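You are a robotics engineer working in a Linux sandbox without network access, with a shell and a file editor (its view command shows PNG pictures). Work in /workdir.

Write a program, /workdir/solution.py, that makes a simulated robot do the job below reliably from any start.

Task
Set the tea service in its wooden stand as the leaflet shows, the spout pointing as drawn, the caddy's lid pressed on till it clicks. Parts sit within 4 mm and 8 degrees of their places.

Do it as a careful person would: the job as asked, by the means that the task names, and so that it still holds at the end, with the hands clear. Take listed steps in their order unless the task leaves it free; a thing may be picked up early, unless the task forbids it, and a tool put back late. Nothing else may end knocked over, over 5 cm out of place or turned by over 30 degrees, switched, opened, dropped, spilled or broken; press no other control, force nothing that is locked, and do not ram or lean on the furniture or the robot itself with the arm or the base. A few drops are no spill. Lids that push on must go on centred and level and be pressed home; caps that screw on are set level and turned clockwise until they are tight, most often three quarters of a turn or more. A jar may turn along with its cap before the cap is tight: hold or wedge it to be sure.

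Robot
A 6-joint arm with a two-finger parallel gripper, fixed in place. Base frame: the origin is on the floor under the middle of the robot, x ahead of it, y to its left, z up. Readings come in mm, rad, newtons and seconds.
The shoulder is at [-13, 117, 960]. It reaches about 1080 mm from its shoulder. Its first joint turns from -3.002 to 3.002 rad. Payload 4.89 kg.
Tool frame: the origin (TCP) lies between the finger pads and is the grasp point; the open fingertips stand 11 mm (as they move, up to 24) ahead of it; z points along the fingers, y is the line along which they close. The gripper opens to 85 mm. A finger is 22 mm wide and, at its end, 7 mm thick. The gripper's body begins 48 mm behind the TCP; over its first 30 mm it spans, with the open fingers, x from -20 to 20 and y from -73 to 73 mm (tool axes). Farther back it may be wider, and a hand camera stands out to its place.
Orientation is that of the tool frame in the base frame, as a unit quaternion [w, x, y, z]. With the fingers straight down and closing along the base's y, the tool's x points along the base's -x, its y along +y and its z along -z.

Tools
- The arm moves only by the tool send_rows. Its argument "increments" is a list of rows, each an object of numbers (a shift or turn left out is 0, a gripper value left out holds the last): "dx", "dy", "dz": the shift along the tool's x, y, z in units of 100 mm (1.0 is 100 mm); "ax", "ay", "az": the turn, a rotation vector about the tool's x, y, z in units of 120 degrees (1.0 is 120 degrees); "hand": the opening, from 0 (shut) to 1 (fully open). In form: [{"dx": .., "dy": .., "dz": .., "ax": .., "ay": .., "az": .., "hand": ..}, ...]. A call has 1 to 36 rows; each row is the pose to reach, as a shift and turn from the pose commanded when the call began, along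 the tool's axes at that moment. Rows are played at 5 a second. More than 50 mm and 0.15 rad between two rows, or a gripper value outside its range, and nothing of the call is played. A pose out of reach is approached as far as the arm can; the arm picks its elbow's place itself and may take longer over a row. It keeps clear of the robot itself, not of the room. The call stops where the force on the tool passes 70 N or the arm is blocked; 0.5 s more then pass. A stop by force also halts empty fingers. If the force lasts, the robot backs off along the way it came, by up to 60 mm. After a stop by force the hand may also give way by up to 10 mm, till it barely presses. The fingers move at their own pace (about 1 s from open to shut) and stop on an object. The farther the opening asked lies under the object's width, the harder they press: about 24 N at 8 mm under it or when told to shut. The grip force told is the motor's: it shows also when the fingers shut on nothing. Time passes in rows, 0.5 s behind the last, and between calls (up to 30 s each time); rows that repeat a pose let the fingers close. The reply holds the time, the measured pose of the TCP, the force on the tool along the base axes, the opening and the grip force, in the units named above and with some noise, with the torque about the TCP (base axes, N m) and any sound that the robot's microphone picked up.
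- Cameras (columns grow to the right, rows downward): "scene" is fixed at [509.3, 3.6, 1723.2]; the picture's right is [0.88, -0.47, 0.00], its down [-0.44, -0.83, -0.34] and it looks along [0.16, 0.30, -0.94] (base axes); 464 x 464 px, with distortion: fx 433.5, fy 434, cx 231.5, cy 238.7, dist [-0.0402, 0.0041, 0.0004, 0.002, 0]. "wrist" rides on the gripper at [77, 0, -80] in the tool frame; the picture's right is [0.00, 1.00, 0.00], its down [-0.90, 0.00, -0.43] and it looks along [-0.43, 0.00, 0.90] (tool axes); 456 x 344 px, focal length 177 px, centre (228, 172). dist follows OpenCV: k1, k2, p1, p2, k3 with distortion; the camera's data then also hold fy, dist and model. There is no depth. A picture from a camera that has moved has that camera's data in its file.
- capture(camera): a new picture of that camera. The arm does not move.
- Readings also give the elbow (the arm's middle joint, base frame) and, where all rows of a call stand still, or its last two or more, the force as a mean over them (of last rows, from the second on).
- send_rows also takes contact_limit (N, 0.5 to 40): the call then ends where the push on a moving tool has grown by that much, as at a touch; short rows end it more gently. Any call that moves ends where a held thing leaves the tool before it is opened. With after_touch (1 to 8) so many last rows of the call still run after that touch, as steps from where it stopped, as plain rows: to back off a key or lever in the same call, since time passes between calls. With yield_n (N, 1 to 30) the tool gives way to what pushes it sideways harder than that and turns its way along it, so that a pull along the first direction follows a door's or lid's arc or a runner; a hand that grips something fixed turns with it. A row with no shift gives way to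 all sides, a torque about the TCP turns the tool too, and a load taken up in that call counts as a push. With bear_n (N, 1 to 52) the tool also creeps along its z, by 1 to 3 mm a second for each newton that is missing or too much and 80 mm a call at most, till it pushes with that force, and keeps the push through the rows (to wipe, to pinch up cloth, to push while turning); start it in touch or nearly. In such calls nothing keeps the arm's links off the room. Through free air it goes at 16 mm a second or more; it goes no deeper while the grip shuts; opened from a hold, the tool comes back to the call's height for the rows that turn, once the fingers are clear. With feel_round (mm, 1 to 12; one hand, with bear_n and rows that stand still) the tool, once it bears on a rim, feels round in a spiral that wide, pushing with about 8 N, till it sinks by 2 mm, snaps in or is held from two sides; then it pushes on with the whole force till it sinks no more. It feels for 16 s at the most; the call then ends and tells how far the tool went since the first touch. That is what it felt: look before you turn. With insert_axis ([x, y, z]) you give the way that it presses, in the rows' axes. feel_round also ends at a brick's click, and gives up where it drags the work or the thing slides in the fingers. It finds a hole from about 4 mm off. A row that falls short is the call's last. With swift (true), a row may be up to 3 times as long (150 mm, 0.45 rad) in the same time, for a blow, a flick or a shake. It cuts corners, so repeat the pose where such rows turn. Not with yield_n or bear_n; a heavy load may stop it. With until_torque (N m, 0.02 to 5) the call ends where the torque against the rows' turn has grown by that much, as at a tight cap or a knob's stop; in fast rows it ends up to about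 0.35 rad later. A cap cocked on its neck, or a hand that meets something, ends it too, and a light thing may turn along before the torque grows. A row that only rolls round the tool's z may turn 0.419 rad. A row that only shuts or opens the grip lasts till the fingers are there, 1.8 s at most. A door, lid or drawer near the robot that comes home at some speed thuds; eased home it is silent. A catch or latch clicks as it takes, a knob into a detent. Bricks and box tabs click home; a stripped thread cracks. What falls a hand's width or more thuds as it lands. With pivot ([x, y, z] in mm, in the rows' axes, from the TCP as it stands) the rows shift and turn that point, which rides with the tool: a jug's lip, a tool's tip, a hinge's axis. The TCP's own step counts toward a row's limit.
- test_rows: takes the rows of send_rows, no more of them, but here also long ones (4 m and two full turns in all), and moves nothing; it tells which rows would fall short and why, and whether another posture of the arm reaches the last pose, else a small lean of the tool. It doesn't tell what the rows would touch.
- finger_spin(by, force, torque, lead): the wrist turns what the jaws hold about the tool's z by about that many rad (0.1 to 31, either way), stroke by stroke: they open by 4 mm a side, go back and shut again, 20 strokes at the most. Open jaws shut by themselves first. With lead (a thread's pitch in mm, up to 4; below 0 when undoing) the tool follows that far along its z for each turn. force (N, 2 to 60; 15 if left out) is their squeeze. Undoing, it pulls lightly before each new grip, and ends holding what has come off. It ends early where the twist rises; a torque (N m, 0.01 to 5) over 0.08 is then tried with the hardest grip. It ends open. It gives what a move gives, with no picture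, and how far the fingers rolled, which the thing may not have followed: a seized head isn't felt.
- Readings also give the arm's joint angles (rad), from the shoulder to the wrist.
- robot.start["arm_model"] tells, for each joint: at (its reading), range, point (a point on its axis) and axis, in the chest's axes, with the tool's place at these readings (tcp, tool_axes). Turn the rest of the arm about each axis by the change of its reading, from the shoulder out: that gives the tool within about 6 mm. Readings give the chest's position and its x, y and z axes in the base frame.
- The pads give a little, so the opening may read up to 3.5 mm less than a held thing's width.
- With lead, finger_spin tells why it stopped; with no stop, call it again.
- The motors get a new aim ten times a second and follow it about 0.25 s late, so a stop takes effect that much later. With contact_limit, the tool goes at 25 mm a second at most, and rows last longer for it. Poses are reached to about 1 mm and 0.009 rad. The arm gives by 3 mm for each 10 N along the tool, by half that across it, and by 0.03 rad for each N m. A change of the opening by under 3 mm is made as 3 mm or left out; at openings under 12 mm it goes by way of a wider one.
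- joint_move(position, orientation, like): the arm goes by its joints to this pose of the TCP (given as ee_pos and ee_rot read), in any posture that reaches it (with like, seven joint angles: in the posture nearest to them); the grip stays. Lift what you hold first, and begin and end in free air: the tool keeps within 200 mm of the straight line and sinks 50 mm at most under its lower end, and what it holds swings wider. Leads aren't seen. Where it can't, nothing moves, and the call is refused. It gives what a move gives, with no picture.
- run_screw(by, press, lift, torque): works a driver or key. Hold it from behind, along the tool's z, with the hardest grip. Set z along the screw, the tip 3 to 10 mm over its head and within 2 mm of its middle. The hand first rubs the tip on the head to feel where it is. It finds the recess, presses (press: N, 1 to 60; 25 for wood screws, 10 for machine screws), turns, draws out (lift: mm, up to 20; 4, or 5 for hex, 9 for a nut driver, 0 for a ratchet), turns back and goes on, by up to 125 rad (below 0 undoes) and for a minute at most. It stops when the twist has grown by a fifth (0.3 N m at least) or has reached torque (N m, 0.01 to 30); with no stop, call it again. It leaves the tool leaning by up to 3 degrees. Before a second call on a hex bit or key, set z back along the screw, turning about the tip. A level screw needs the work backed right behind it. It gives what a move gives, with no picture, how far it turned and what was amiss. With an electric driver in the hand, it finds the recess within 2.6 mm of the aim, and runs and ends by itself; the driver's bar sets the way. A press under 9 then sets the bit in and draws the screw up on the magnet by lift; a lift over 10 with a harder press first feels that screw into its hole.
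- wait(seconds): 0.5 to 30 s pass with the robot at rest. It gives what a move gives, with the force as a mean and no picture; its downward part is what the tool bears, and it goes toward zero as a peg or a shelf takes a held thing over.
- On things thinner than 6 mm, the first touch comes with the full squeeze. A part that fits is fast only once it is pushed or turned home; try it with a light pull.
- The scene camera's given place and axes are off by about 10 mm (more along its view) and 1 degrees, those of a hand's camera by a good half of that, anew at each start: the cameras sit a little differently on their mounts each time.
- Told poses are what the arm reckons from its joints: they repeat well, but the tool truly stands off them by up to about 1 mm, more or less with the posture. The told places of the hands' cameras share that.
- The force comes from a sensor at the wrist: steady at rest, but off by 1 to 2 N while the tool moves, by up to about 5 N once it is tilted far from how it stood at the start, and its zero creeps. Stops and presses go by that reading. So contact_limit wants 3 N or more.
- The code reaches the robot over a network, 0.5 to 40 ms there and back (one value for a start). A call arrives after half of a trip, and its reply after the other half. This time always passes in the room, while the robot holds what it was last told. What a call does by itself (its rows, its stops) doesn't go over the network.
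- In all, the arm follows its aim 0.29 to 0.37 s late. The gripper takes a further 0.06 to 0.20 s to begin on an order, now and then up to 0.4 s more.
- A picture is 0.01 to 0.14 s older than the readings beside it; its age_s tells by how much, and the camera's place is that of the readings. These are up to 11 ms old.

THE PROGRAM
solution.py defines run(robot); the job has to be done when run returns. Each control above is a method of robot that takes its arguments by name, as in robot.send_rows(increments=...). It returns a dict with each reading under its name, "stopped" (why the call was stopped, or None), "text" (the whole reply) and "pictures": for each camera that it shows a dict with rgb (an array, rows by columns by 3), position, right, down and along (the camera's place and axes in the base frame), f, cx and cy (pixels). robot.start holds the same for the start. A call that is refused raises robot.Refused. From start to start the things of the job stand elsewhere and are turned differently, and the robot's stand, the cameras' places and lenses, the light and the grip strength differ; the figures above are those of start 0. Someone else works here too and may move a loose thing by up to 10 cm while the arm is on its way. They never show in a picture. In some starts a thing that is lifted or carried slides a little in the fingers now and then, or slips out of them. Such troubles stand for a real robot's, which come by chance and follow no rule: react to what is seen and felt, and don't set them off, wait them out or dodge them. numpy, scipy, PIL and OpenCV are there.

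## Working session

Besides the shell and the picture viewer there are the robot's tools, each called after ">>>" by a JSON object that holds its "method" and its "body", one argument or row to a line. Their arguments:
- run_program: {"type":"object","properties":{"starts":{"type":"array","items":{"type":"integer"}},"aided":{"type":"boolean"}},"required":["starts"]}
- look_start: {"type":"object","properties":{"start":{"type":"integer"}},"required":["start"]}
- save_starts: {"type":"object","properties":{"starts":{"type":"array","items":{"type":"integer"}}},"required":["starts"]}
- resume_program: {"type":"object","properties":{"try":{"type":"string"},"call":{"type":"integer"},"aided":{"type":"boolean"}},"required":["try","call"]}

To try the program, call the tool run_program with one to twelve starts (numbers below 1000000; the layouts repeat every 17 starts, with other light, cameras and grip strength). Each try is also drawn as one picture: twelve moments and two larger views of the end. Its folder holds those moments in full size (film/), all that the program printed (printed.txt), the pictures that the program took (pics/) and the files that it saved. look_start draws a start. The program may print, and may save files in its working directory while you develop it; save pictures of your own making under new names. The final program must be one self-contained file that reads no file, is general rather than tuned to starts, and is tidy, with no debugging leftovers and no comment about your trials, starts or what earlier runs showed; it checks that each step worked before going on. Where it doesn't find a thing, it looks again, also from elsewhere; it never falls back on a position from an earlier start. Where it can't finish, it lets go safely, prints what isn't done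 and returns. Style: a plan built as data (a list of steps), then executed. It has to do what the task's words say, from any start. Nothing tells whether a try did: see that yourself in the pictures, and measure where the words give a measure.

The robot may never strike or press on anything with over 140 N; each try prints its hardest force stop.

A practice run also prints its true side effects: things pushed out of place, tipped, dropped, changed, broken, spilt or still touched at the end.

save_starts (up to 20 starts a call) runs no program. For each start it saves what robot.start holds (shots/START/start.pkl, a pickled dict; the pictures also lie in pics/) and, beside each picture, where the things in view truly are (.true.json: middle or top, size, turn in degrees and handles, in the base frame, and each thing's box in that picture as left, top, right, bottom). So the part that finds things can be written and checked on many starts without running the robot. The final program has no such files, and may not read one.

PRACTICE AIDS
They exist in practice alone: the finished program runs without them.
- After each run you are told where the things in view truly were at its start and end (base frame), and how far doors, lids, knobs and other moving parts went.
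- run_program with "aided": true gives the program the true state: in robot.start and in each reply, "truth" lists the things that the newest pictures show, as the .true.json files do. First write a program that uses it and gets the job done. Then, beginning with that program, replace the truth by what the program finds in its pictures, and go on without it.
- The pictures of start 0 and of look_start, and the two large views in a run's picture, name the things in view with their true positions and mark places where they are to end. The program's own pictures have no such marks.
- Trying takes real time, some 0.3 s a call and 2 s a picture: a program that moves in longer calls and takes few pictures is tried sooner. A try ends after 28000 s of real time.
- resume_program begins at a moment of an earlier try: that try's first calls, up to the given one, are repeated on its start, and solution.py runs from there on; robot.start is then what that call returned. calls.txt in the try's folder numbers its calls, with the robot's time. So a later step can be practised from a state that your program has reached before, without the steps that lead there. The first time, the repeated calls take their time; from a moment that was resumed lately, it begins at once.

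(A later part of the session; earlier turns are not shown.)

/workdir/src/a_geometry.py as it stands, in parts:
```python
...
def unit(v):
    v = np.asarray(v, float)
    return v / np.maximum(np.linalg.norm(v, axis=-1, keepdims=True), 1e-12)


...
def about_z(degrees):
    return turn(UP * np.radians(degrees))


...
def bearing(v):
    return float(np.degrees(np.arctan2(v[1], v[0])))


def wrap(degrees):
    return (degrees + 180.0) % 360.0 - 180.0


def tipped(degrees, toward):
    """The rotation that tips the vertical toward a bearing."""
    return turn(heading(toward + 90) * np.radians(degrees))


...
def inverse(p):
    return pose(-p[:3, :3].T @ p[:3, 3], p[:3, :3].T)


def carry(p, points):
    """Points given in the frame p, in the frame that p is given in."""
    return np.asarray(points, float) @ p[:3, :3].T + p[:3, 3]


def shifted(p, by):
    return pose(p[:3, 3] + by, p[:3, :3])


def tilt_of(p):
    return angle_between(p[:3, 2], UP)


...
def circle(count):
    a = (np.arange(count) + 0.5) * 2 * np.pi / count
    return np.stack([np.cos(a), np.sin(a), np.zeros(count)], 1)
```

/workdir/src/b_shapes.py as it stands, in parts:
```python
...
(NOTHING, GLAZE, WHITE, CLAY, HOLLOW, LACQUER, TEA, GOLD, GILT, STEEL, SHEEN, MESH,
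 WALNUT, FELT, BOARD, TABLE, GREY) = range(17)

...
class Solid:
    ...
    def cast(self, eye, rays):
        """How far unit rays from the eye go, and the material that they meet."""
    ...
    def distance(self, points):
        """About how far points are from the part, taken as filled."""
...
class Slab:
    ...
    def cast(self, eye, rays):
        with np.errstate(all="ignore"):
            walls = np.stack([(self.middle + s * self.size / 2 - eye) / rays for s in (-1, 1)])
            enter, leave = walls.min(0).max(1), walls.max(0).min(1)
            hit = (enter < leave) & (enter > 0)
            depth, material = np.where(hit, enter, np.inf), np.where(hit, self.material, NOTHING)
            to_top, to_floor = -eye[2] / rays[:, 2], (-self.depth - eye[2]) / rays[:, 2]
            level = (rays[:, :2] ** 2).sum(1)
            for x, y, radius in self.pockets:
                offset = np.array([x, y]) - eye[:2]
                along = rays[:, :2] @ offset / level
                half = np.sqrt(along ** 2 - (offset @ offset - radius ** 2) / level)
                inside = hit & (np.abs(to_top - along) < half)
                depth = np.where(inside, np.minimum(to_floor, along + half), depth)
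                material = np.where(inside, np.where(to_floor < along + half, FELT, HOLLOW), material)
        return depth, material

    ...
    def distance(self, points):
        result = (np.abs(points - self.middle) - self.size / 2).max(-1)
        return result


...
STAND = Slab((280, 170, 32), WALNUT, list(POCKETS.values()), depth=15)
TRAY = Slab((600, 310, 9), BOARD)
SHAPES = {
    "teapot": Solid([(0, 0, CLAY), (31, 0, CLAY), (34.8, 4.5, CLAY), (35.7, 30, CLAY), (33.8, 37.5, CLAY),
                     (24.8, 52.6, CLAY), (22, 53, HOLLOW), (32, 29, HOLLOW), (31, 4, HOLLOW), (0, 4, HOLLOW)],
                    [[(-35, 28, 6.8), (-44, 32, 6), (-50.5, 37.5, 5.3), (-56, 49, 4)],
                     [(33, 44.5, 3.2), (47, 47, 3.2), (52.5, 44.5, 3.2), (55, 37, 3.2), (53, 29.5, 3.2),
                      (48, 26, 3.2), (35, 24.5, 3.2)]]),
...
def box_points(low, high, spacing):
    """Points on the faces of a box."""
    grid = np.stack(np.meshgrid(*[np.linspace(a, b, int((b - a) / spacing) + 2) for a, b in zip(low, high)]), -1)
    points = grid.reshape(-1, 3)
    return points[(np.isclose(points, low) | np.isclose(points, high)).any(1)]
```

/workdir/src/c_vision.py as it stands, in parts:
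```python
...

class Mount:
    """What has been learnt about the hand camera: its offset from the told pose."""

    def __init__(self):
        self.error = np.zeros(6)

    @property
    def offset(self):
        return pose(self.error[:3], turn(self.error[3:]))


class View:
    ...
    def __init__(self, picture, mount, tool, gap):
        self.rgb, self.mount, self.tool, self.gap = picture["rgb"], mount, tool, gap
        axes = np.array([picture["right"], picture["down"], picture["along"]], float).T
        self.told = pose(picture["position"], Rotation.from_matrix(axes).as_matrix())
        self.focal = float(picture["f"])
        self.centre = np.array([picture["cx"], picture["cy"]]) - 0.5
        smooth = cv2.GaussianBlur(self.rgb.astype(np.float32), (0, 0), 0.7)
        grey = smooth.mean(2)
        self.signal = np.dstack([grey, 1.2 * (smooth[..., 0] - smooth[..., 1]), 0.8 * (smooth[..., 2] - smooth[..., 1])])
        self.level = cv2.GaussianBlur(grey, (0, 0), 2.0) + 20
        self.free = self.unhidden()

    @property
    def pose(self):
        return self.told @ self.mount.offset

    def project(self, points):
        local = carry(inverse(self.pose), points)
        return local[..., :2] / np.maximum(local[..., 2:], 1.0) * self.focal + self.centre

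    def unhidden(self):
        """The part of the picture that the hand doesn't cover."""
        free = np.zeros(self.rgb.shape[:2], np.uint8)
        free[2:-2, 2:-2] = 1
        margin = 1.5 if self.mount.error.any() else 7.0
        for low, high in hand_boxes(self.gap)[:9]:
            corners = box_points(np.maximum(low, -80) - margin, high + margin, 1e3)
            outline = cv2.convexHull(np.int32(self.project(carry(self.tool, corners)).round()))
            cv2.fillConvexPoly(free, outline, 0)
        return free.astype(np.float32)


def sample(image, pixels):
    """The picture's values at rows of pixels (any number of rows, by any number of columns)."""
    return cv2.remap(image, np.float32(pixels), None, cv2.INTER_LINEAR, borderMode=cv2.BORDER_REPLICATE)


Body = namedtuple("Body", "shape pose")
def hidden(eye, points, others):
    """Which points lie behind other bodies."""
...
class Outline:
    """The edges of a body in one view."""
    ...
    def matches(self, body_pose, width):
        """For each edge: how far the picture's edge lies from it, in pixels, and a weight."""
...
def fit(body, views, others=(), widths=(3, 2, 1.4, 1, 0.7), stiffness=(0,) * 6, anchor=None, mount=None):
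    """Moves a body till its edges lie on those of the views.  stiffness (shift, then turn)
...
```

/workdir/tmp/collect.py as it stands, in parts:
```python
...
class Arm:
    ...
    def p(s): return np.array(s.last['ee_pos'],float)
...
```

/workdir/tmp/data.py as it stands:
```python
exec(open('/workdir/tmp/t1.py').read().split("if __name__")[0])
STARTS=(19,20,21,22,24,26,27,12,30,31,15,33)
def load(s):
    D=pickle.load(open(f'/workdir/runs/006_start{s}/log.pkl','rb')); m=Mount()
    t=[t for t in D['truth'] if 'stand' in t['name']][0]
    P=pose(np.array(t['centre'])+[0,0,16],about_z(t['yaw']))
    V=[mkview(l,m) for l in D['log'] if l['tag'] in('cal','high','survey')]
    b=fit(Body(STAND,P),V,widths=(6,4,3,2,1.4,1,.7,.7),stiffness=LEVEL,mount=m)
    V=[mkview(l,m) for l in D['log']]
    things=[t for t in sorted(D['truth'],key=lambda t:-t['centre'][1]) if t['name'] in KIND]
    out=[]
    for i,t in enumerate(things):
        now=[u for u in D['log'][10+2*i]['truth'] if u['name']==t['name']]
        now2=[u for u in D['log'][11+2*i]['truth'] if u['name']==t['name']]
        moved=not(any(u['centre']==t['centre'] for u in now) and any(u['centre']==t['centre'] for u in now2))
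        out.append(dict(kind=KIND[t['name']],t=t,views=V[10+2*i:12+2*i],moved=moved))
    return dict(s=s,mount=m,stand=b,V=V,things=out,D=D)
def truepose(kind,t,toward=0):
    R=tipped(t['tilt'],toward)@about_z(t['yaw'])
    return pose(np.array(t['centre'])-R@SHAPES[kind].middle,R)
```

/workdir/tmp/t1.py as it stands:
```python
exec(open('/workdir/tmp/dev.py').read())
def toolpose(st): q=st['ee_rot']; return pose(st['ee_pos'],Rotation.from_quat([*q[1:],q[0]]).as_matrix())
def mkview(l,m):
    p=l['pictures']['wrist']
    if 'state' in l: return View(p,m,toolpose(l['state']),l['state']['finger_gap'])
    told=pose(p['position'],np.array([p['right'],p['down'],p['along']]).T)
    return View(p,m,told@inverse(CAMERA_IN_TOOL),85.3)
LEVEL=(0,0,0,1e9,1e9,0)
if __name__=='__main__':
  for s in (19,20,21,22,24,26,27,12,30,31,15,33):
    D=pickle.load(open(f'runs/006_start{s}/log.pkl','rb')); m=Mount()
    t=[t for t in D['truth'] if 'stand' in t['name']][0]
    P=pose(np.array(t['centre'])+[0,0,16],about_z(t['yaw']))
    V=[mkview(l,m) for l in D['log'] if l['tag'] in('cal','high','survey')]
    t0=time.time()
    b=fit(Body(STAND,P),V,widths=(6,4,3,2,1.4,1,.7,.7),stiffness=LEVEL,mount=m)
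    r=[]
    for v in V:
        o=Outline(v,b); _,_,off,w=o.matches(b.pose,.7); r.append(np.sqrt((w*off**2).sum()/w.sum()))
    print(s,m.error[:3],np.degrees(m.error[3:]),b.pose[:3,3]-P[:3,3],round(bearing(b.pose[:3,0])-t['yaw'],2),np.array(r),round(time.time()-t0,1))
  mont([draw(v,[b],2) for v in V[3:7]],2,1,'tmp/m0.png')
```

View /workdir/tmp/m0.png

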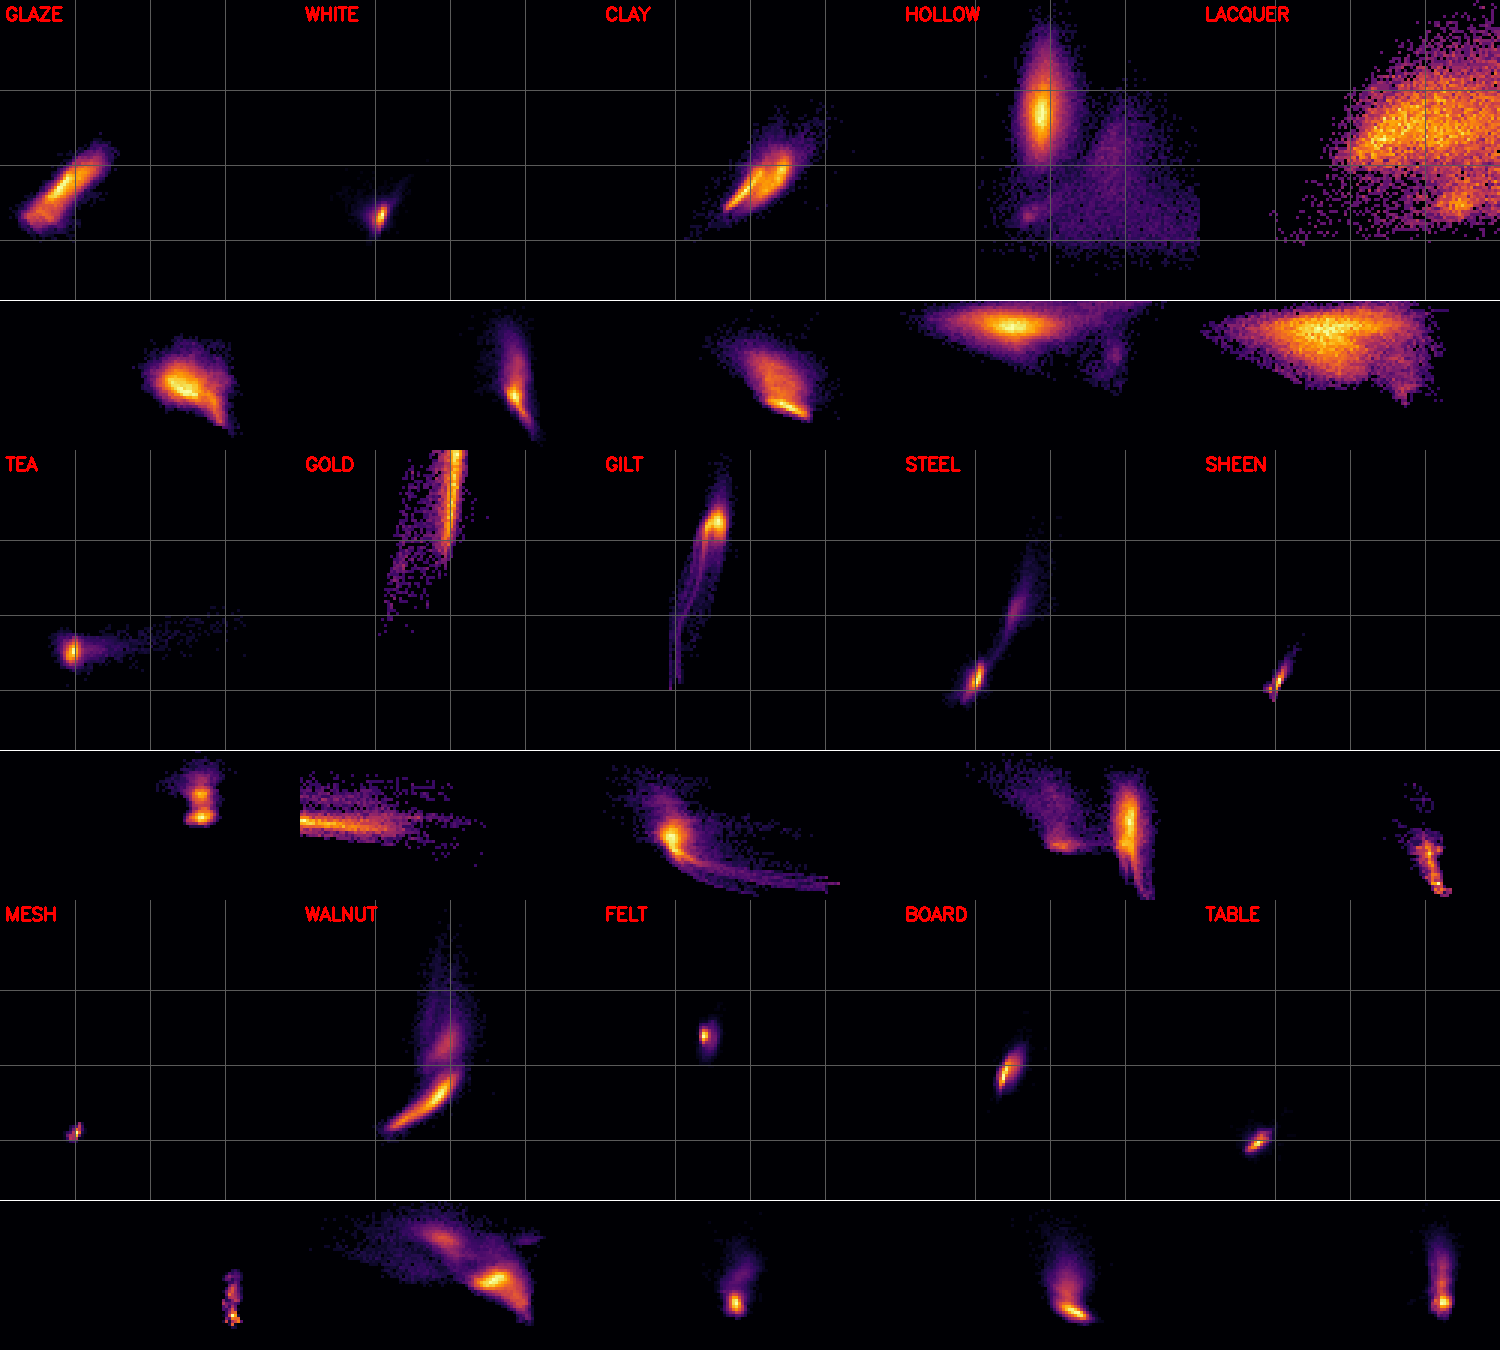

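```bash
cd /workdir; export OMP_NUM_THREADS=1 OPENBLAS_NUM_THREADS=1; python3 - <<'E'
s=open('src/b_shapes.py').read()
s=s.replace(''' WALNUT, FELT, BOARD, TABLE, GREY) = range(17)''',''' WALNUT, POCKET, FELT, BOARD) = range(16)''').replace("FELT, HOLLOW), material)","FELT, POCKET), material)")
open('src/b_shapes.py','w').write(s)
s=open('src/c_vision.py').read()
s=s.replace('''class Mount:
    """What has been learnt about the hand camera: its offset from the told pose."""

    def __init__(self):
        self.error = np.zeros(6)
''','''# Each material's hues, log(red / green) and log(blue / green), as strokes: from, to, width, share.
FELT_HUE = np.array([0.2, -0.69])
NEUTRAL = (-0.02, -0.02, 0.05, -0.15, 0.035)
HUES = {
    NOTHING: [(-0.17, 0.07, -0.05, -0.03, 0.03, 0.85), (0.0, -0.06, 0.09, -0.2, 0.035, 0.15)],
    GLAZE: [(-0.24, -0.17, 0.1, -0.5, 0.05, 0.8), (-0.1, -0.12, -0.1, -0.35, 0.05, 0.2)],
    WHITE: [(0.02, -0.1, 0.06, -0.22, 0.035, 0.9), (-0.1, -0.2, 0.12, -0.3, 0.05, 0.1)],
    CLAY: [(0.4, -0.24, 0.78, -0.55, 0.065, 1.0)],
    HOLLOW: [(0.5, -0.35, 1.0, -0.7, 0.15, 0.6), (0.8, -0.2, 1.6, -0.4, 0.2, 0.4)],
    LACQUER: [(0.85, -0.55, 1.9, -0.8, 0.2, 0.9), (0.35, -0.2, 0.8, -0.7, 0.12, 0.1)],
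    TEA: [(-0.04, -0.26, 0.05, -0.26, 0.05, 0.9), (0.05, -0.26, 0.6, -0.35, 0.06, 0.1)],
    GOLD: [(0.48, -1.0, 0.55, -1.9, 0.1, 0.8), (0.25, -0.8, 0.3, -1.4, 0.1, 0.2)],
    GILT: [(0.3, -1.2, 0.2, -0.95, 0.07, 0.7), (0.2, -0.95, 0.0, -0.45, 0.05, 0.18), (0, -0.45, 0, -0.03, 0.03, 0.12)],
    STEEL: [NEUTRAL + (0.8,), (0.1, -0.25, 0.32, -0.7, 0.05, 0.2)],
    SHEEN: [NEUTRAL + (1.0,)],
    MESH: [NEUTRAL + (1.0,)],
    WALNUT: [(0.1, -0.08, 0.5, -0.38, 0.045, 0.75), (0.45, -0.45, 0.5, -0.9, 0.08, 0.25)],
    POCKET: [(0.42, -0.5, 0.48, -1.1, 0.1, 0.7), (0.2, -0.7, 0.45, -0.3, 0.08, 0.3)],
    FELT: [(0.19, -0.68, 0.24, -0.72, 0.04, 1.0)],
    BOARD: [(0.17, -0.38, 0.29, -0.56, 0.03, 1.0)],
}
HUE_LOW, HUE_STEP, HUE_CELLS = np.array([-0.6, -2.0]), 0.02, 128
BRIGHTNESS = np.array([10, 16, 25, 40, 70, 140])


def hue_table():
    """Log likelihood of each material, by brightness (dark hues are noisy) and hue."""
    hues = HUE_LOW + HUE_STEP * (np.indices((HUE_CELLS, HUE_CELLS)).transpose(1, 2, 0) + 0.5)
    table = np.full((len(BRIGHTNESS), HUE_CELLS, HUE_CELLS, len(HUES)), 0.15)
    for material, strokes in HUES.items():
        for *ends, width, share in strokes:
            start, run = np.array(ends[:2]), np.subtract(ends[2:], ends[:2])
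            nearest = start + np.clip((hues - start) @ run / (run @ run), 0, 1)[..., None] * run
            spread = np.hypot(width, 1.5 / BRIGHTNESS)[:, None, None]
            area = 2 * np.pi * spread ** 2 + 2.5 * spread * np.linalg.norm(run)
            table[..., material] += share / area * np.exp(-0.5 * ((hues - nearest) ** 2).sum(2) / spread ** 2)
    return np.log(table).astype(np.float32)


HUE_TABLE = hue_table()


class Mount:
    """What has been learnt about the hand camera: its offset from the told pose, and its colour cast."""

    def __init__(self):
        self.error = np.zeros(6)
        self.cast = np.zeros(2)
''')
s=s.replace('''        self.free = self.unhidden()
''','''        self.hue = np.log(smooth[..., [0, 2]] + 4) - np.log(smooth[..., 1:2] + 4)
        self.shade = np.digitize(grey, BRIGHTNESS[1:] * 0.8).astype(np.uint8)
        self.free = self.unhidden()
''')
s=s.replace('''    def unhidden(self):''','''    def rays(self, pixels):
        flat = (pixels - self.centre) / self.focal
        return unit(np.column_stack([flat, np.ones(len(flat))])) @ self.pose[:3, :3].T

    def likelihood(self, rows, columns):
        """The log likelihood of every material at these pixels."""
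        cell = np.clip((self.hue[rows, columns] - self.mount.cast - HUE_LOW) / HUE_STEP, 0, HUE_CELLS - 1).astype(int)
        return HUE_TABLE[self.shade[rows, columns], cell[..., 0], cell[..., 1]]

    def unhidden(self):''')
open('src/c_vision.py','w').write(s)
E
cat > src/d_search.py <<'E'
# ------------------------------------------------------------------ finding things

LEVEL = (0, 0, 0, 1e9, 1e9, 0)


def support(body, views, others=()):
    """The share of a body's edges that the views bear out."""
    outlines = [o for o in (Outline(v, body, others) for v in views) if o.count > 5]
    weights = [o.matches(body.pose, 0.7)[3] for o in outlines]
    return float(np.concatenate(weights).mean()) if weights else 0.0


def ground_grid(middle, half, cell, height):
    """Points of a level square, as an array of x by y by 3."""
    steps = np.arange(-half, half + cell / 2, cell)
    x, y = np.meshgrid(middle[0] + steps, middle[1] + steps, indexing="ij")
    return np.dstack([x, y, np.full(x.shape, height)])


def find_stand(view, heights):
    """Matches the pattern of the pockets at every turn and height; gives the match and the stand."""
    cell, best = 5.0, (-1.0, None)
    yellow = -view.hue[..., 0] - view.hue[..., 1]
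    spots = ground_grid((0, 0), 165, cell, 0)
    patterns = []
    for degrees in range(0, 360, 4):
        local = spots @ about_z(degrees)
        inside = (np.abs(local[..., :2]) < STAND.size[:2] / 2 - 3).all(2)
        felt = (np.linalg.norm(local[..., None, :2] - STAND.pockets[:, :2], axis=3) < STAND.pockets[:, 2] - 2).any(2)
        pattern = (felt - felt[inside].mean()) * inside
        patterns.append((degrees, np.float32(pattern / np.linalg.norm(pattern)), np.float32(inside)))
    for height in heights:
        grid = ground_grid(view.pose[:2, 3] + [150, 0], 600, cell, height)
        pixels = view.project(grid)
        seen = sample(view.free, pixels)
        picture = np.clip(sample(yellow, pixels), -0.3, 0.6) * seen
        for degrees, pattern, inside in patterns:
            match, total, squares = (cv2.matchTemplate(image, kernel, cv2.TM_CCORR) for image, kernel in
                                     ((picture, pattern), (picture, inside), (picture ** 2, inside)))
            match /= np.sqrt(np.maximum(squares - total ** 2 / inside.sum(), 0) + 4)
            at = np.unravel_index(match.argmax(), match.shape)
            if match[at] > best[0]:
                best = float(match[at]), Body(STAND, pose(grid[tuple(np.add(at, len(spots) // 2))], about_z(degrees)))
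    return best


def colour_cast(stand, views):
    """The camera's colour cast, from the felt in the empty pockets."""
    floors = carry(stand.pose, np.vstack([circle(8) * r / 3 + [x, y, -STAND.depth] for x, y, r in STAND.pockets]))
    hues = []
    for view in views:
        eye, pixels = view.pose[:3, 3], view.project(floors)[None]
        clear = (sample(view.free, pixels)[0] > 0.99) & ~hidden(eye, floors, [stand])
        hues.append(sample(view.hue, pixels)[0][clear])
    return np.median(np.vstack(hues), 0) - FELT_HUE


def find_tray(stand, views):
    """The board under the stand: the place and turn at which it covers most of its colour."""
    cell, height = 4.0, stand.pose[2, 3] - STAND.size[2]
    grid = ground_grid(stand.pose[:2, 3], 600, cell, height)
    votes, count = np.zeros(grid.shape[:2], np.float32), 0.5
    for view in views:
        odds = view.likelihood(slice(None), slice(None))
        pixels = view.project(grid)
        seen = sample(view.free, pixels)
        votes += seen * sample(np.clip(odds[..., BOARD] - odds[..., NOTHING], -2, 2), pixels)
        count = count + seen
    spots, best = ground_grid((0, 0), 340, cell, 0), (-np.inf, None)
    for degrees in range(0, 180, 2):
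        pattern = np.float32((np.abs((spots @ about_z(degrees))[..., :2]) < TRAY.size[:2] / 2).all(2))
        match = cv2.matchTemplate(votes / count, pattern, cv2.TM_CCORR)
        at = np.unravel_index(match.argmax(), match.shape)
        if match[at] > best[0]:
            best = match[at], Body(TRAY, pose(grid[tuple(np.add(at, len(spots) // 2))], about_z(degrees)))
    return fit(best[1], views, [stand], widths=(4, 3, 2, 1.4, 1), stiffness=(0, 0, 1e6, 1e9, 1e9, 0))


class Patch:
    """Around a point: how much better each material explains a view than the known bodies do."""

    def __init__(self, view, middle, radius, known, stride=1):
        self.view, self.stride = view, stride
        eye, size = view.pose[:3, 3], np.array(view.free.shape[::-1])
        box = view.project(middle + box_points([-radius] * 3, [radius] * 3, 1e4))
        self.corner = np.clip(box.min(0), 0, size - 2).astype(int)
        end = np.clip(box.max(0), self.corner + 2, size).astype(int)
        rows, columns = np.mgrid[self.corner[1]:end[1]:stride, self.corner[0]:end[0]:stride]
        rays = view.rays(np.column_stack([columns.ravel(), rows.ravel()]))
        depth, material = np.full(len(rays), np.inf), np.full(len(rays), NOTHING)
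        for shape, place in known:
            offset = carry(place, shape.middle) - eye
            near = np.flatnonzero(offset @ offset - (rays @ offset) ** 2 < shape.span ** 2)
            far, met = shape.cast(carry(inverse(place), eye), rays[near] @ place[:3, :3])
            closer = far < depth[near]
            depth[near[closer]], material[near[closer]] = far[closer], met[closer]
        odds = view.likelihood(rows, columns)
        odds = np.clip(odds - np.take_along_axis(odds, material.reshape(rows.shape + (1,)), 2), -3, 3)
        self.odds = np.pad(odds * view.free[rows, columns, None], ((1, 1), (1, 1), (0, 0)))
        self.depth = np.pad(depth.reshape(rows.shape) * view.free[rows, columns].clip(1e-9), 1)
        self.depth[1:-1, 1:-1][view.free[rows, columns] == 0] = 0

    def at(self, points):
        """The cells that points fall into, and which of the points show."""
        cells = np.clip((self.view.project(points) - self.corner) / self.stride + 1.5,
                        0, np.array(self.depth.shape[::-1]) - 1).astype(int)
        rows, columns = cells[..., 1], cells[..., 0]
        return rows, columns, self.depth[rows, columns] > np.linalg.norm(points - self.view.pose[:3, 3], axis=-1) - 8

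    def gain(self, body, shifts):
        """For each shift of a body: the area that it explains, and the area that shows."""
        shape, place = body
        eye = carry(inverse(place), self.view.pose[:3, 3])
        sight = unit(shape.middle - eye)
        right = unit(np.cross(sight, [0.3, 0.5, 0.81]))
        step = shape.radius / 7
        grid = ground_grid((0, 0), shape.span * 1.1, step, 0).reshape(-1, 3)
        rays = unit(shape.middle + grid[:, :1] * right + grid[:, 1:2] * np.cross(sight, right) - eye)
        depth, material = shape.cast(eye, rays)
        met = material != NOTHING
        rows, columns, shows = self.at(carry(place, eye + rays[met] * depth[met, None]) + shifts[:, None])
        return (self.odds[rows, columns, material[met]] * shows).sum(1) * step ** 2 / 3, shows.sum(1) * step ** 2


def rest_height(point, ground):
    """The height of the furniture under a point; ground is the tray and the stand."""
    tray, stand = ground
    height = tray.pose[2, 3] - TRAY.size[2]
    for shape, place in (tray, stand):
        local = carry(inverse(place), point)
        if (np.abs(local[:2]) < shape.size[:2] / 2).all():
            sunk = (np.linalg.norm(shape.pockets[:, :2] - local[:2], axis=1) < shape.pockets[:, 2] / 3).any()
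            height = place[2, 3] - shape.depth * sunk
    return height


def resting(shape, spot, axes, height):
    """The pose of a shape so turned that lies on a level at this height, with its middle over a spot."""
    lowest = ((shape.skin - shape.middle) @ axes[2]).min()
    return pose(np.array([spot[0], spot[1], height - lowest]) - axes @ shape.middle, axes)


def attitudes(kind):
    """The ways that a part may stand, lean or lie."""
    lying = 55 if kind in ("strainer", "teapot lid") else 87
    axes = [np.eye(3)] + [tipped(20, toward) for toward in range(0, 360, 45)]
    if kind == "teapot":
        return [a @ about_z(spout) for a in axes[:1] + axes[1::2] for spout in range(0, 360, 20)]
    return axes + [tipped(lying, toward) for toward in range(0, 360, 24)] + [tipped(180, 0)]


Sighting = namedtuple("Sighting", "body gain colour edges")


def judge(body, views, known, patches=None):
    """How well a body agrees with the views, in colour and in edges."""
    middle = carry(body.pose, body.shape.middle)
    patches = patches or [Patch(v, middle, body.shape.span, known) for v in views]
    gain, area = np.sum([p.gain(body, np.zeros((1, 3))) for p in patches], 0)[:, 0]
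    edges = support(body, views, known)
    return Sighting(body, (gain + area * (edges - 0.4)) / len(views), gain / max(area, 300), edges)


def best_views(views, point, count):
    """The nearest views that show the surroundings of a point."""
    around = point + circle(12) * 35

    def merit(view):
        return sample(view.free, view.project(around)[None]).mean() ** 3 / np.linalg.norm(point - view.pose[:3, 3])

    ranked = sorted(views, key=merit, reverse=True)[:count]
    return [v for v in ranked if merit(v) > 0.25 * merit(ranked[0])] or ranked[:1]


def search_part(kind, spot, views, known, reach=15):
    """The pose of a part near a spot that agrees best with the views; known begins with the tray and the stand."""
    shape = SHAPES[kind]
    height = rest_height(spot, known[:2])
    middle = np.array([spot[0], spot[1], height + shape.height / 2])
    patches = [Patch(v, middle, shape.span + reach, known) for v in views]
    shifts = ground_grid((0, 0), reach, 3, 0).reshape(-1, 3)
    trials = []
    for axes in attitudes(kind):
        body = Body(shape, resting(shape, spot, axes, height))
        gains = sum(p.gain(body, shifts)[0] for p in patches)
        trials.append((gains.max(), shifted(body.pose, shifts[gains.argmax()])))
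    upright = max((t for t in trials if tilt_of(t[1]) < 1), key=lambda t: t[0])
    leaders = [t for t in sorted(trials, key=lambda t: -t[0])[:4] if t is not upright]
    loose = (0.02, 0.02, 0.3, 30, 30, 30)
    fitted = [fit(Body(shape, place), views, known, (2.5, 1.6, 1, 0.7), loose) for _, place in [upright] + leaders]
    return max((judge(body, views, known, patches) for body in fitted), key=lambda s: s.gain)


def likely_spots(kind, views, known, middle, half, count):
    """Spots where the views show the colours of a part that the known bodies don't explain."""
    shape, cell = SHAPES[kind], 4.0
    grid = ground_grid(middle, half, cell, known[0].pose[2, 3] + shape.height / 2)
    materials = np.setdiff1d(shape.materials, [NOTHING])
    total, seen = np.zeros(grid.shape[:2]), np.full(grid.shape[:2], 0.7)
    for view in views:
        patch = Patch(view, grid[len(grid) // 2, len(grid) // 2], half + 50, known, stride=2)
        rows, columns, shows = patch.at(grid)
        total += patch.odds[..., materials].max(2)[rows, columns] * shows
        seen += shows
    heat = ndimage.gaussian_filter(total / seen, 0.45 * shape.radius / cell)
    heat[TRAY.distance(carry(inverse(known[0].pose), grid)) > 160] = 0
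    peaks = np.argwhere((heat == ndimage.maximum_filter(heat, 9)) & (heat > 0.3))
    return [grid[tuple(at)] for at in sorted(peaks, key=lambda at: -heat[tuple(at)])[:count]]


E
cat > tmp/t7.py <<'E'
exec(open('/workdir/tmp/data.py').read())
for s in STARTS[int(sys.argv[1])::2]:
    d=load(s); V=d['V'][:10]; t0=time.time()
    m0=Mount(); q,b=find_stand(mkview(d['D']['log'][0],m0),[746,776,806]); t1=time.time()
    d['mount'].cast=colour_cast(d['stand'],V)
    tray=find_tray(d['stand'],V); t2=time.time()
    bt=[t for l in d['D']['log'] for t in l['truth'] if 'board' in t['name']][0]
    print(s,'stand',round(q,2),b.pose[:3,3]-d['stand'].pose[:3,3],round(wrap(bearing(b.pose[:3,0])-bearing(d['stand'].pose[:3,0]))),'cast',d['mount'].cast,'tray',tray.pose[:2,3]-bt['centre'][:2],round(bearing(tray.pose[:3,0])-bt['yaw'],1),round(t1-t0,1),round(t2-t1,1))
    known=[tray,d['stand']]
    for kind in SHAPES:
        t0=time.time()
        T=np.array([th['t']['centre'] for th in d['things'] if th['kind']==kind]); txt=''
        for spot in likely_spots(kind,V,known,tray.pose[:2,3],480,7 if kind in('cup','pitcher','strainer') else 3):
            txt+=' %d'%np.linalg.norm(T[:,:2]-spot[:2],axis=1).min()
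        print('   ',kind,txt,'| t',round(time.time()-t0,1),end='')
    print()
E
python3 tmp/t7.py 0 > tmp/o0 2>&1 & python3 tmp/t7.py 1 > tmp/o1 2>&1; wait; cat tmp/o0 tmp/o1
```

```text
19 stand 0.87 [-3.46 -5.13  0.51] -1 cast [ 0.02 -0.09] tray [-0.2   0.62] 180.4 0.3 0.5
    teapot  6 371 322 | t 0.2    teapot lid  321 3 392 | t 0.2    pitcher  3 426 91 300 401 402 388 | t 0.2    strainer  8 391 322 396 364 351 467 | t 0.2    caddy  453 91 238 | t 0.2    caddy lid  3 163 190 | t 0.2    cup  88 2 4 101 4 293 6 | t 0.2
21 stand 0.89 [-4.86 -7.19  0.25] 0 cast [ 0.01 -0.  ] tray [ 0.8  -1.79] 180.2 0.3 0.5
    teapot  4 503 310 | t 0.2    teapot lid  424 434 3 | t 0.2    pitcher  307 5 458 484 418 102 317 | t 0.2    strainer  5 377 311 437 406 413 507 | t 0.2    caddy  540 472 112 | t 0.2    caddy lid  0 187 87 | t 0.2    cup  105 108 4 4 4 0 386 | t 0.2
24 stand 0.89 [-7.72 -3.18  0.53] 1 cast [ 0.02 -0.02] tray [-0.3   0.38] 180.4 0.3 0.5
    teapot  5 326 161 | t 0.2    teapot lid  394 434 9 | t 0.2    pitcher  369 538 7 455 83 520 486 | t 0.2    strainer  6 336 402 411 423 336 427 | t 0.2    caddy  459 240 490 | t 0.2    caddy lid  3 352 513 | t 0.2    cup  100 3 0 77 0 5 362 | t 0.2
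27 stand 0.79 [-6.97 11.26  0.64] -2 cast [ 0.01 -0.06] tray [ 0.38 -0.54] 179.9 0.4 0.5
    teapot  4 444 281 | t 0.2    teapot lid  360 426 0 | t 0.2    pitcher  3 502 497 564 343 402 239 | t 0.2    strainer  2 427 397 414 570 334 198 | t 0.2    caddy  409 211 436 | t 0.2    caddy lid  3 302 461 | t 0.2    cup  348 3 5 2 5 125 415 | t 0.2
30 stand 0.9 [-13.31   1.01   0.36] 1 cast [-0.01  0.  ] tray [-0.06 -1.24] 179.6 0.4 0.5
    teapot  3 468 287 | t 0.2    teapot lid  380 0 428 | t 0.2    pitcher  6 405 345 450 391 456 482 | t 0.2    strainer  478 416 474 436 338 631 587 | t 0.2    caddy  457 428 264 | t 0.2    caddy lid  2 278 86 | t 0.2    cup  73 5 3 3 1 353 234 | t 0.2
15 stand 0.77 [2.35 4.03 0.56] -1 cast [ 0.11 -0.07] tray [ 1.19 -0.53] 180.0 0.3 0.5
    teapot  4 455 364 | t 0.2    teapot lid  370 375 3 | t 0.2    pitcher  7 425 439 172 280 358 180 | t 0.2    strainer  142 700 553 85 458 572 538 | t 0.2    caddy  435 111 102 | t 0.2    caddy lid  3 128 414 | t 0.2    cup  174 5 4 4 4 358 365 | t 0.2
20 stand 0.87 [-1.66  5.01  0.97] -2 cast [ 0.   -0.04] tray [-0.46 -0.4 ] 180.1 0.3 0.5
    teapot  6 450 441 | t 0.2    teapot lid  435 385 2 | t 0.2    pitcher  10 233 408 165 369 319 498 | t 0.2    strainer  4 401 409 363 421 503 473 | t 0.2    caddy  91 548 241 | t 0.2    caddy lid  1 197 427 | t 0.2    cup  141 166 4 5 2 5 406 | t 0.2
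22 stand 0.65 [-4.91 -6.12  1.36] 0 cast [-0.04  0.11] tray [0.52 1.25] 180.3 0.3 0.5
    teapot  2 396 269 | t 0.2    teapot lid  361 412 2 | t 0.2    pitcher  300 5 165 415 524 525 711 | t 0.2    strainer  4 378 344 472 376 344 421 | t 0.2    caddy  321 116 247 | t 0.2    caddy lid  3 164 145 | t 0.2    cup  168 4 2 5 155 9 204 | t 0.2
26 stand 0.84 [-1.68  3.5   0.36] -3 cast [ 0.03 -0.  ] tray [ 0.37 -0.26] 180.1 0.3 0.5
    teapot  6 284 372 | t 0.2    teapot lid  375 444 5 | t 0.2    pitcher  2 214 98 281 434 507 344 | t 0.2    strainer  7 380 365 450 443 280 379 | t 0.2    caddy  455 332 15 | t 0.2    caddy lid  3 109 150 | t 0.2    cup  96 4 71 2 3 224 359 | t 0.2
12 stand 0.81 [-1.83 -0.26  1.22] 2 cast [-0.05  0.06] tray [-0.4  -0.09] 180.0 0.4 0.5
    teapot  5 365 402 | t 0.2    teapot lid  406 411 0 | t 0.2    pitcher  0 311 469 457 143 557 410 | t 0.2    strainer  7 409 429 434 389 310 307 | t 0.2    caddy  503 463 257 | t 0.2    caddy lid  1 163 310 | t 0.2    cup  143 144 5 1 6 3 323 | t 0.2
31 stand 0.89 [-7.33 -5.04  0.86] 2 cast [-0.03  0.04] tray [0.19 0.4 ] 180.0 0.4 0.5
    teapot  4 466 339 | t 0.2    teapot lid  483 462 7 | t 0.2    pitcher  259 445 9 117 452 353 458 | t 0.2    strainer  4 369 417 181 423 382 461 | t 0.2    caddy  554 146 521 | t 0.2    caddy lid  1 223 88 | t 0.2    cup  116 6 4 109 3 7 138 | t 0.2
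33 stand 0.78 [ 4.65 -1.16  1.64] 2 cast [ 0.05 -0.04] tray [-1.28  0.66] 180.1 0.3 0.4
    teapot  6 347 315 | t 0.2    teapot lid  316 2 455 | t 0.2    pitcher  1 496 563 279 454 323 416 | t 0.2    strainer  399 511 475 146 226 418 323 | t 0.2    caddy  431 146 412 | t 0.2    caddy lid  1 369 275 | t 0.2    cup  271 2 8 3 3 128 349 | t 0.2
```

```bash
cd /workdir && ls -la . src tmp | head -100
```

```text
.:
total 40
drwxr-xr-x  8 agent agent 4096 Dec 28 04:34 .
drwxr-xr-x 22 root  root  4096 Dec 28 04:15 ..
drwxr-xr-x  2 agent agent 4096 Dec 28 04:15 pics
drwxr-xr-x 17 agent agent 4096 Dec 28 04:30 runs
drwxr-xr-x 39 agent agent 4096 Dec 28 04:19 shots
-rw-r--r--  1 agent agent 3320 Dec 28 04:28 solution.py
drwxr-xr-x  2 agent agent 4096 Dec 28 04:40 src
drwxr-xr-x  3 agent agent 4096 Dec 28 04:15 start0
drwxr-xr-x  2 agent agent 4096 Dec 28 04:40 tmp

src:
total 48
drwxr-xr-x 2 agent agent  4096 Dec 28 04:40 .
drwxr-xr-x 8 agent agent  4096 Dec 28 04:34 ..
-rw-r--r-- 1 agent agent  2233 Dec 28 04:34 a_geometry.py
-rw-r--r-- 1 agent agent 11800 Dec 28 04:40 b_shapes.py
-rw-r--r-- 1 agent agent 10312 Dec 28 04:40 c_vision.py
-rw-r--r-- 1 agent agent 11086 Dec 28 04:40 d_search.py

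tmp:
total 32324
drwxr-xr-x 2 agent agent     4096 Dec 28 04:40 .
drwxr-xr-x 8 agent agent     4096 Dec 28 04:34 ..
-rw-r--r-- 1 agent agent     1876 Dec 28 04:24 base.py
-rw-r--r-- 1 agent agent      531 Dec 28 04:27 c1.py
-rw-r--r-- 1 agent agent     3320 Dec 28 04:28 collect.py
-rw-r--r-- 1 agent agent 26473184 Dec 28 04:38 colors.npy
-rw-r--r-- 1 agent agent     1197 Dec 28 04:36 data.py
-rw-r--r-- 1 agent agent     1128 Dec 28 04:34 dev.py
-rw-r--r-- 1 agent agent  1604697 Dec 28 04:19 l.png
-rw-r--r-- 1 agent agent   362145 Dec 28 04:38 m0.png
-rw-r--r-- 1 agent agent   774411 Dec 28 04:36 m1.png
-rw-r--r-- 1 agent agent  3794778 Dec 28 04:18 m2.png
-rw-r--r-- 1 agent agent      611 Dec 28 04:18 mont.py
-rw-r--r-- 1 agent agent     2049 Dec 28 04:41 o0
-rw-r--r-- 1 agent agent     2049 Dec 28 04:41 o1
-rw-r--r-- 1 agent agent      979 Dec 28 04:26 r2.py
-rw-r--r-- 1 agent agent     1241 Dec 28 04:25 rect.py
-rw-r--r-- 1 agent agent     1197 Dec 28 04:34 t1.py
-rw-r--r-- 1 agent agent     2054 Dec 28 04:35 t2.py
-rw-r--r-- 1 agent agent     1835 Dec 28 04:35 t3.py
-rw-r--r-- 1 agent agent     2458 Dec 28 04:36 t4.py
-rw-r--r-- 1 agent agent     2392 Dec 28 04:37 t5.py
-rw-r--r-- 1 agent agent     1030 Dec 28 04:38 t6.py
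-rw-r--r-- 1 agent agent     1090 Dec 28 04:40 t7.py
```

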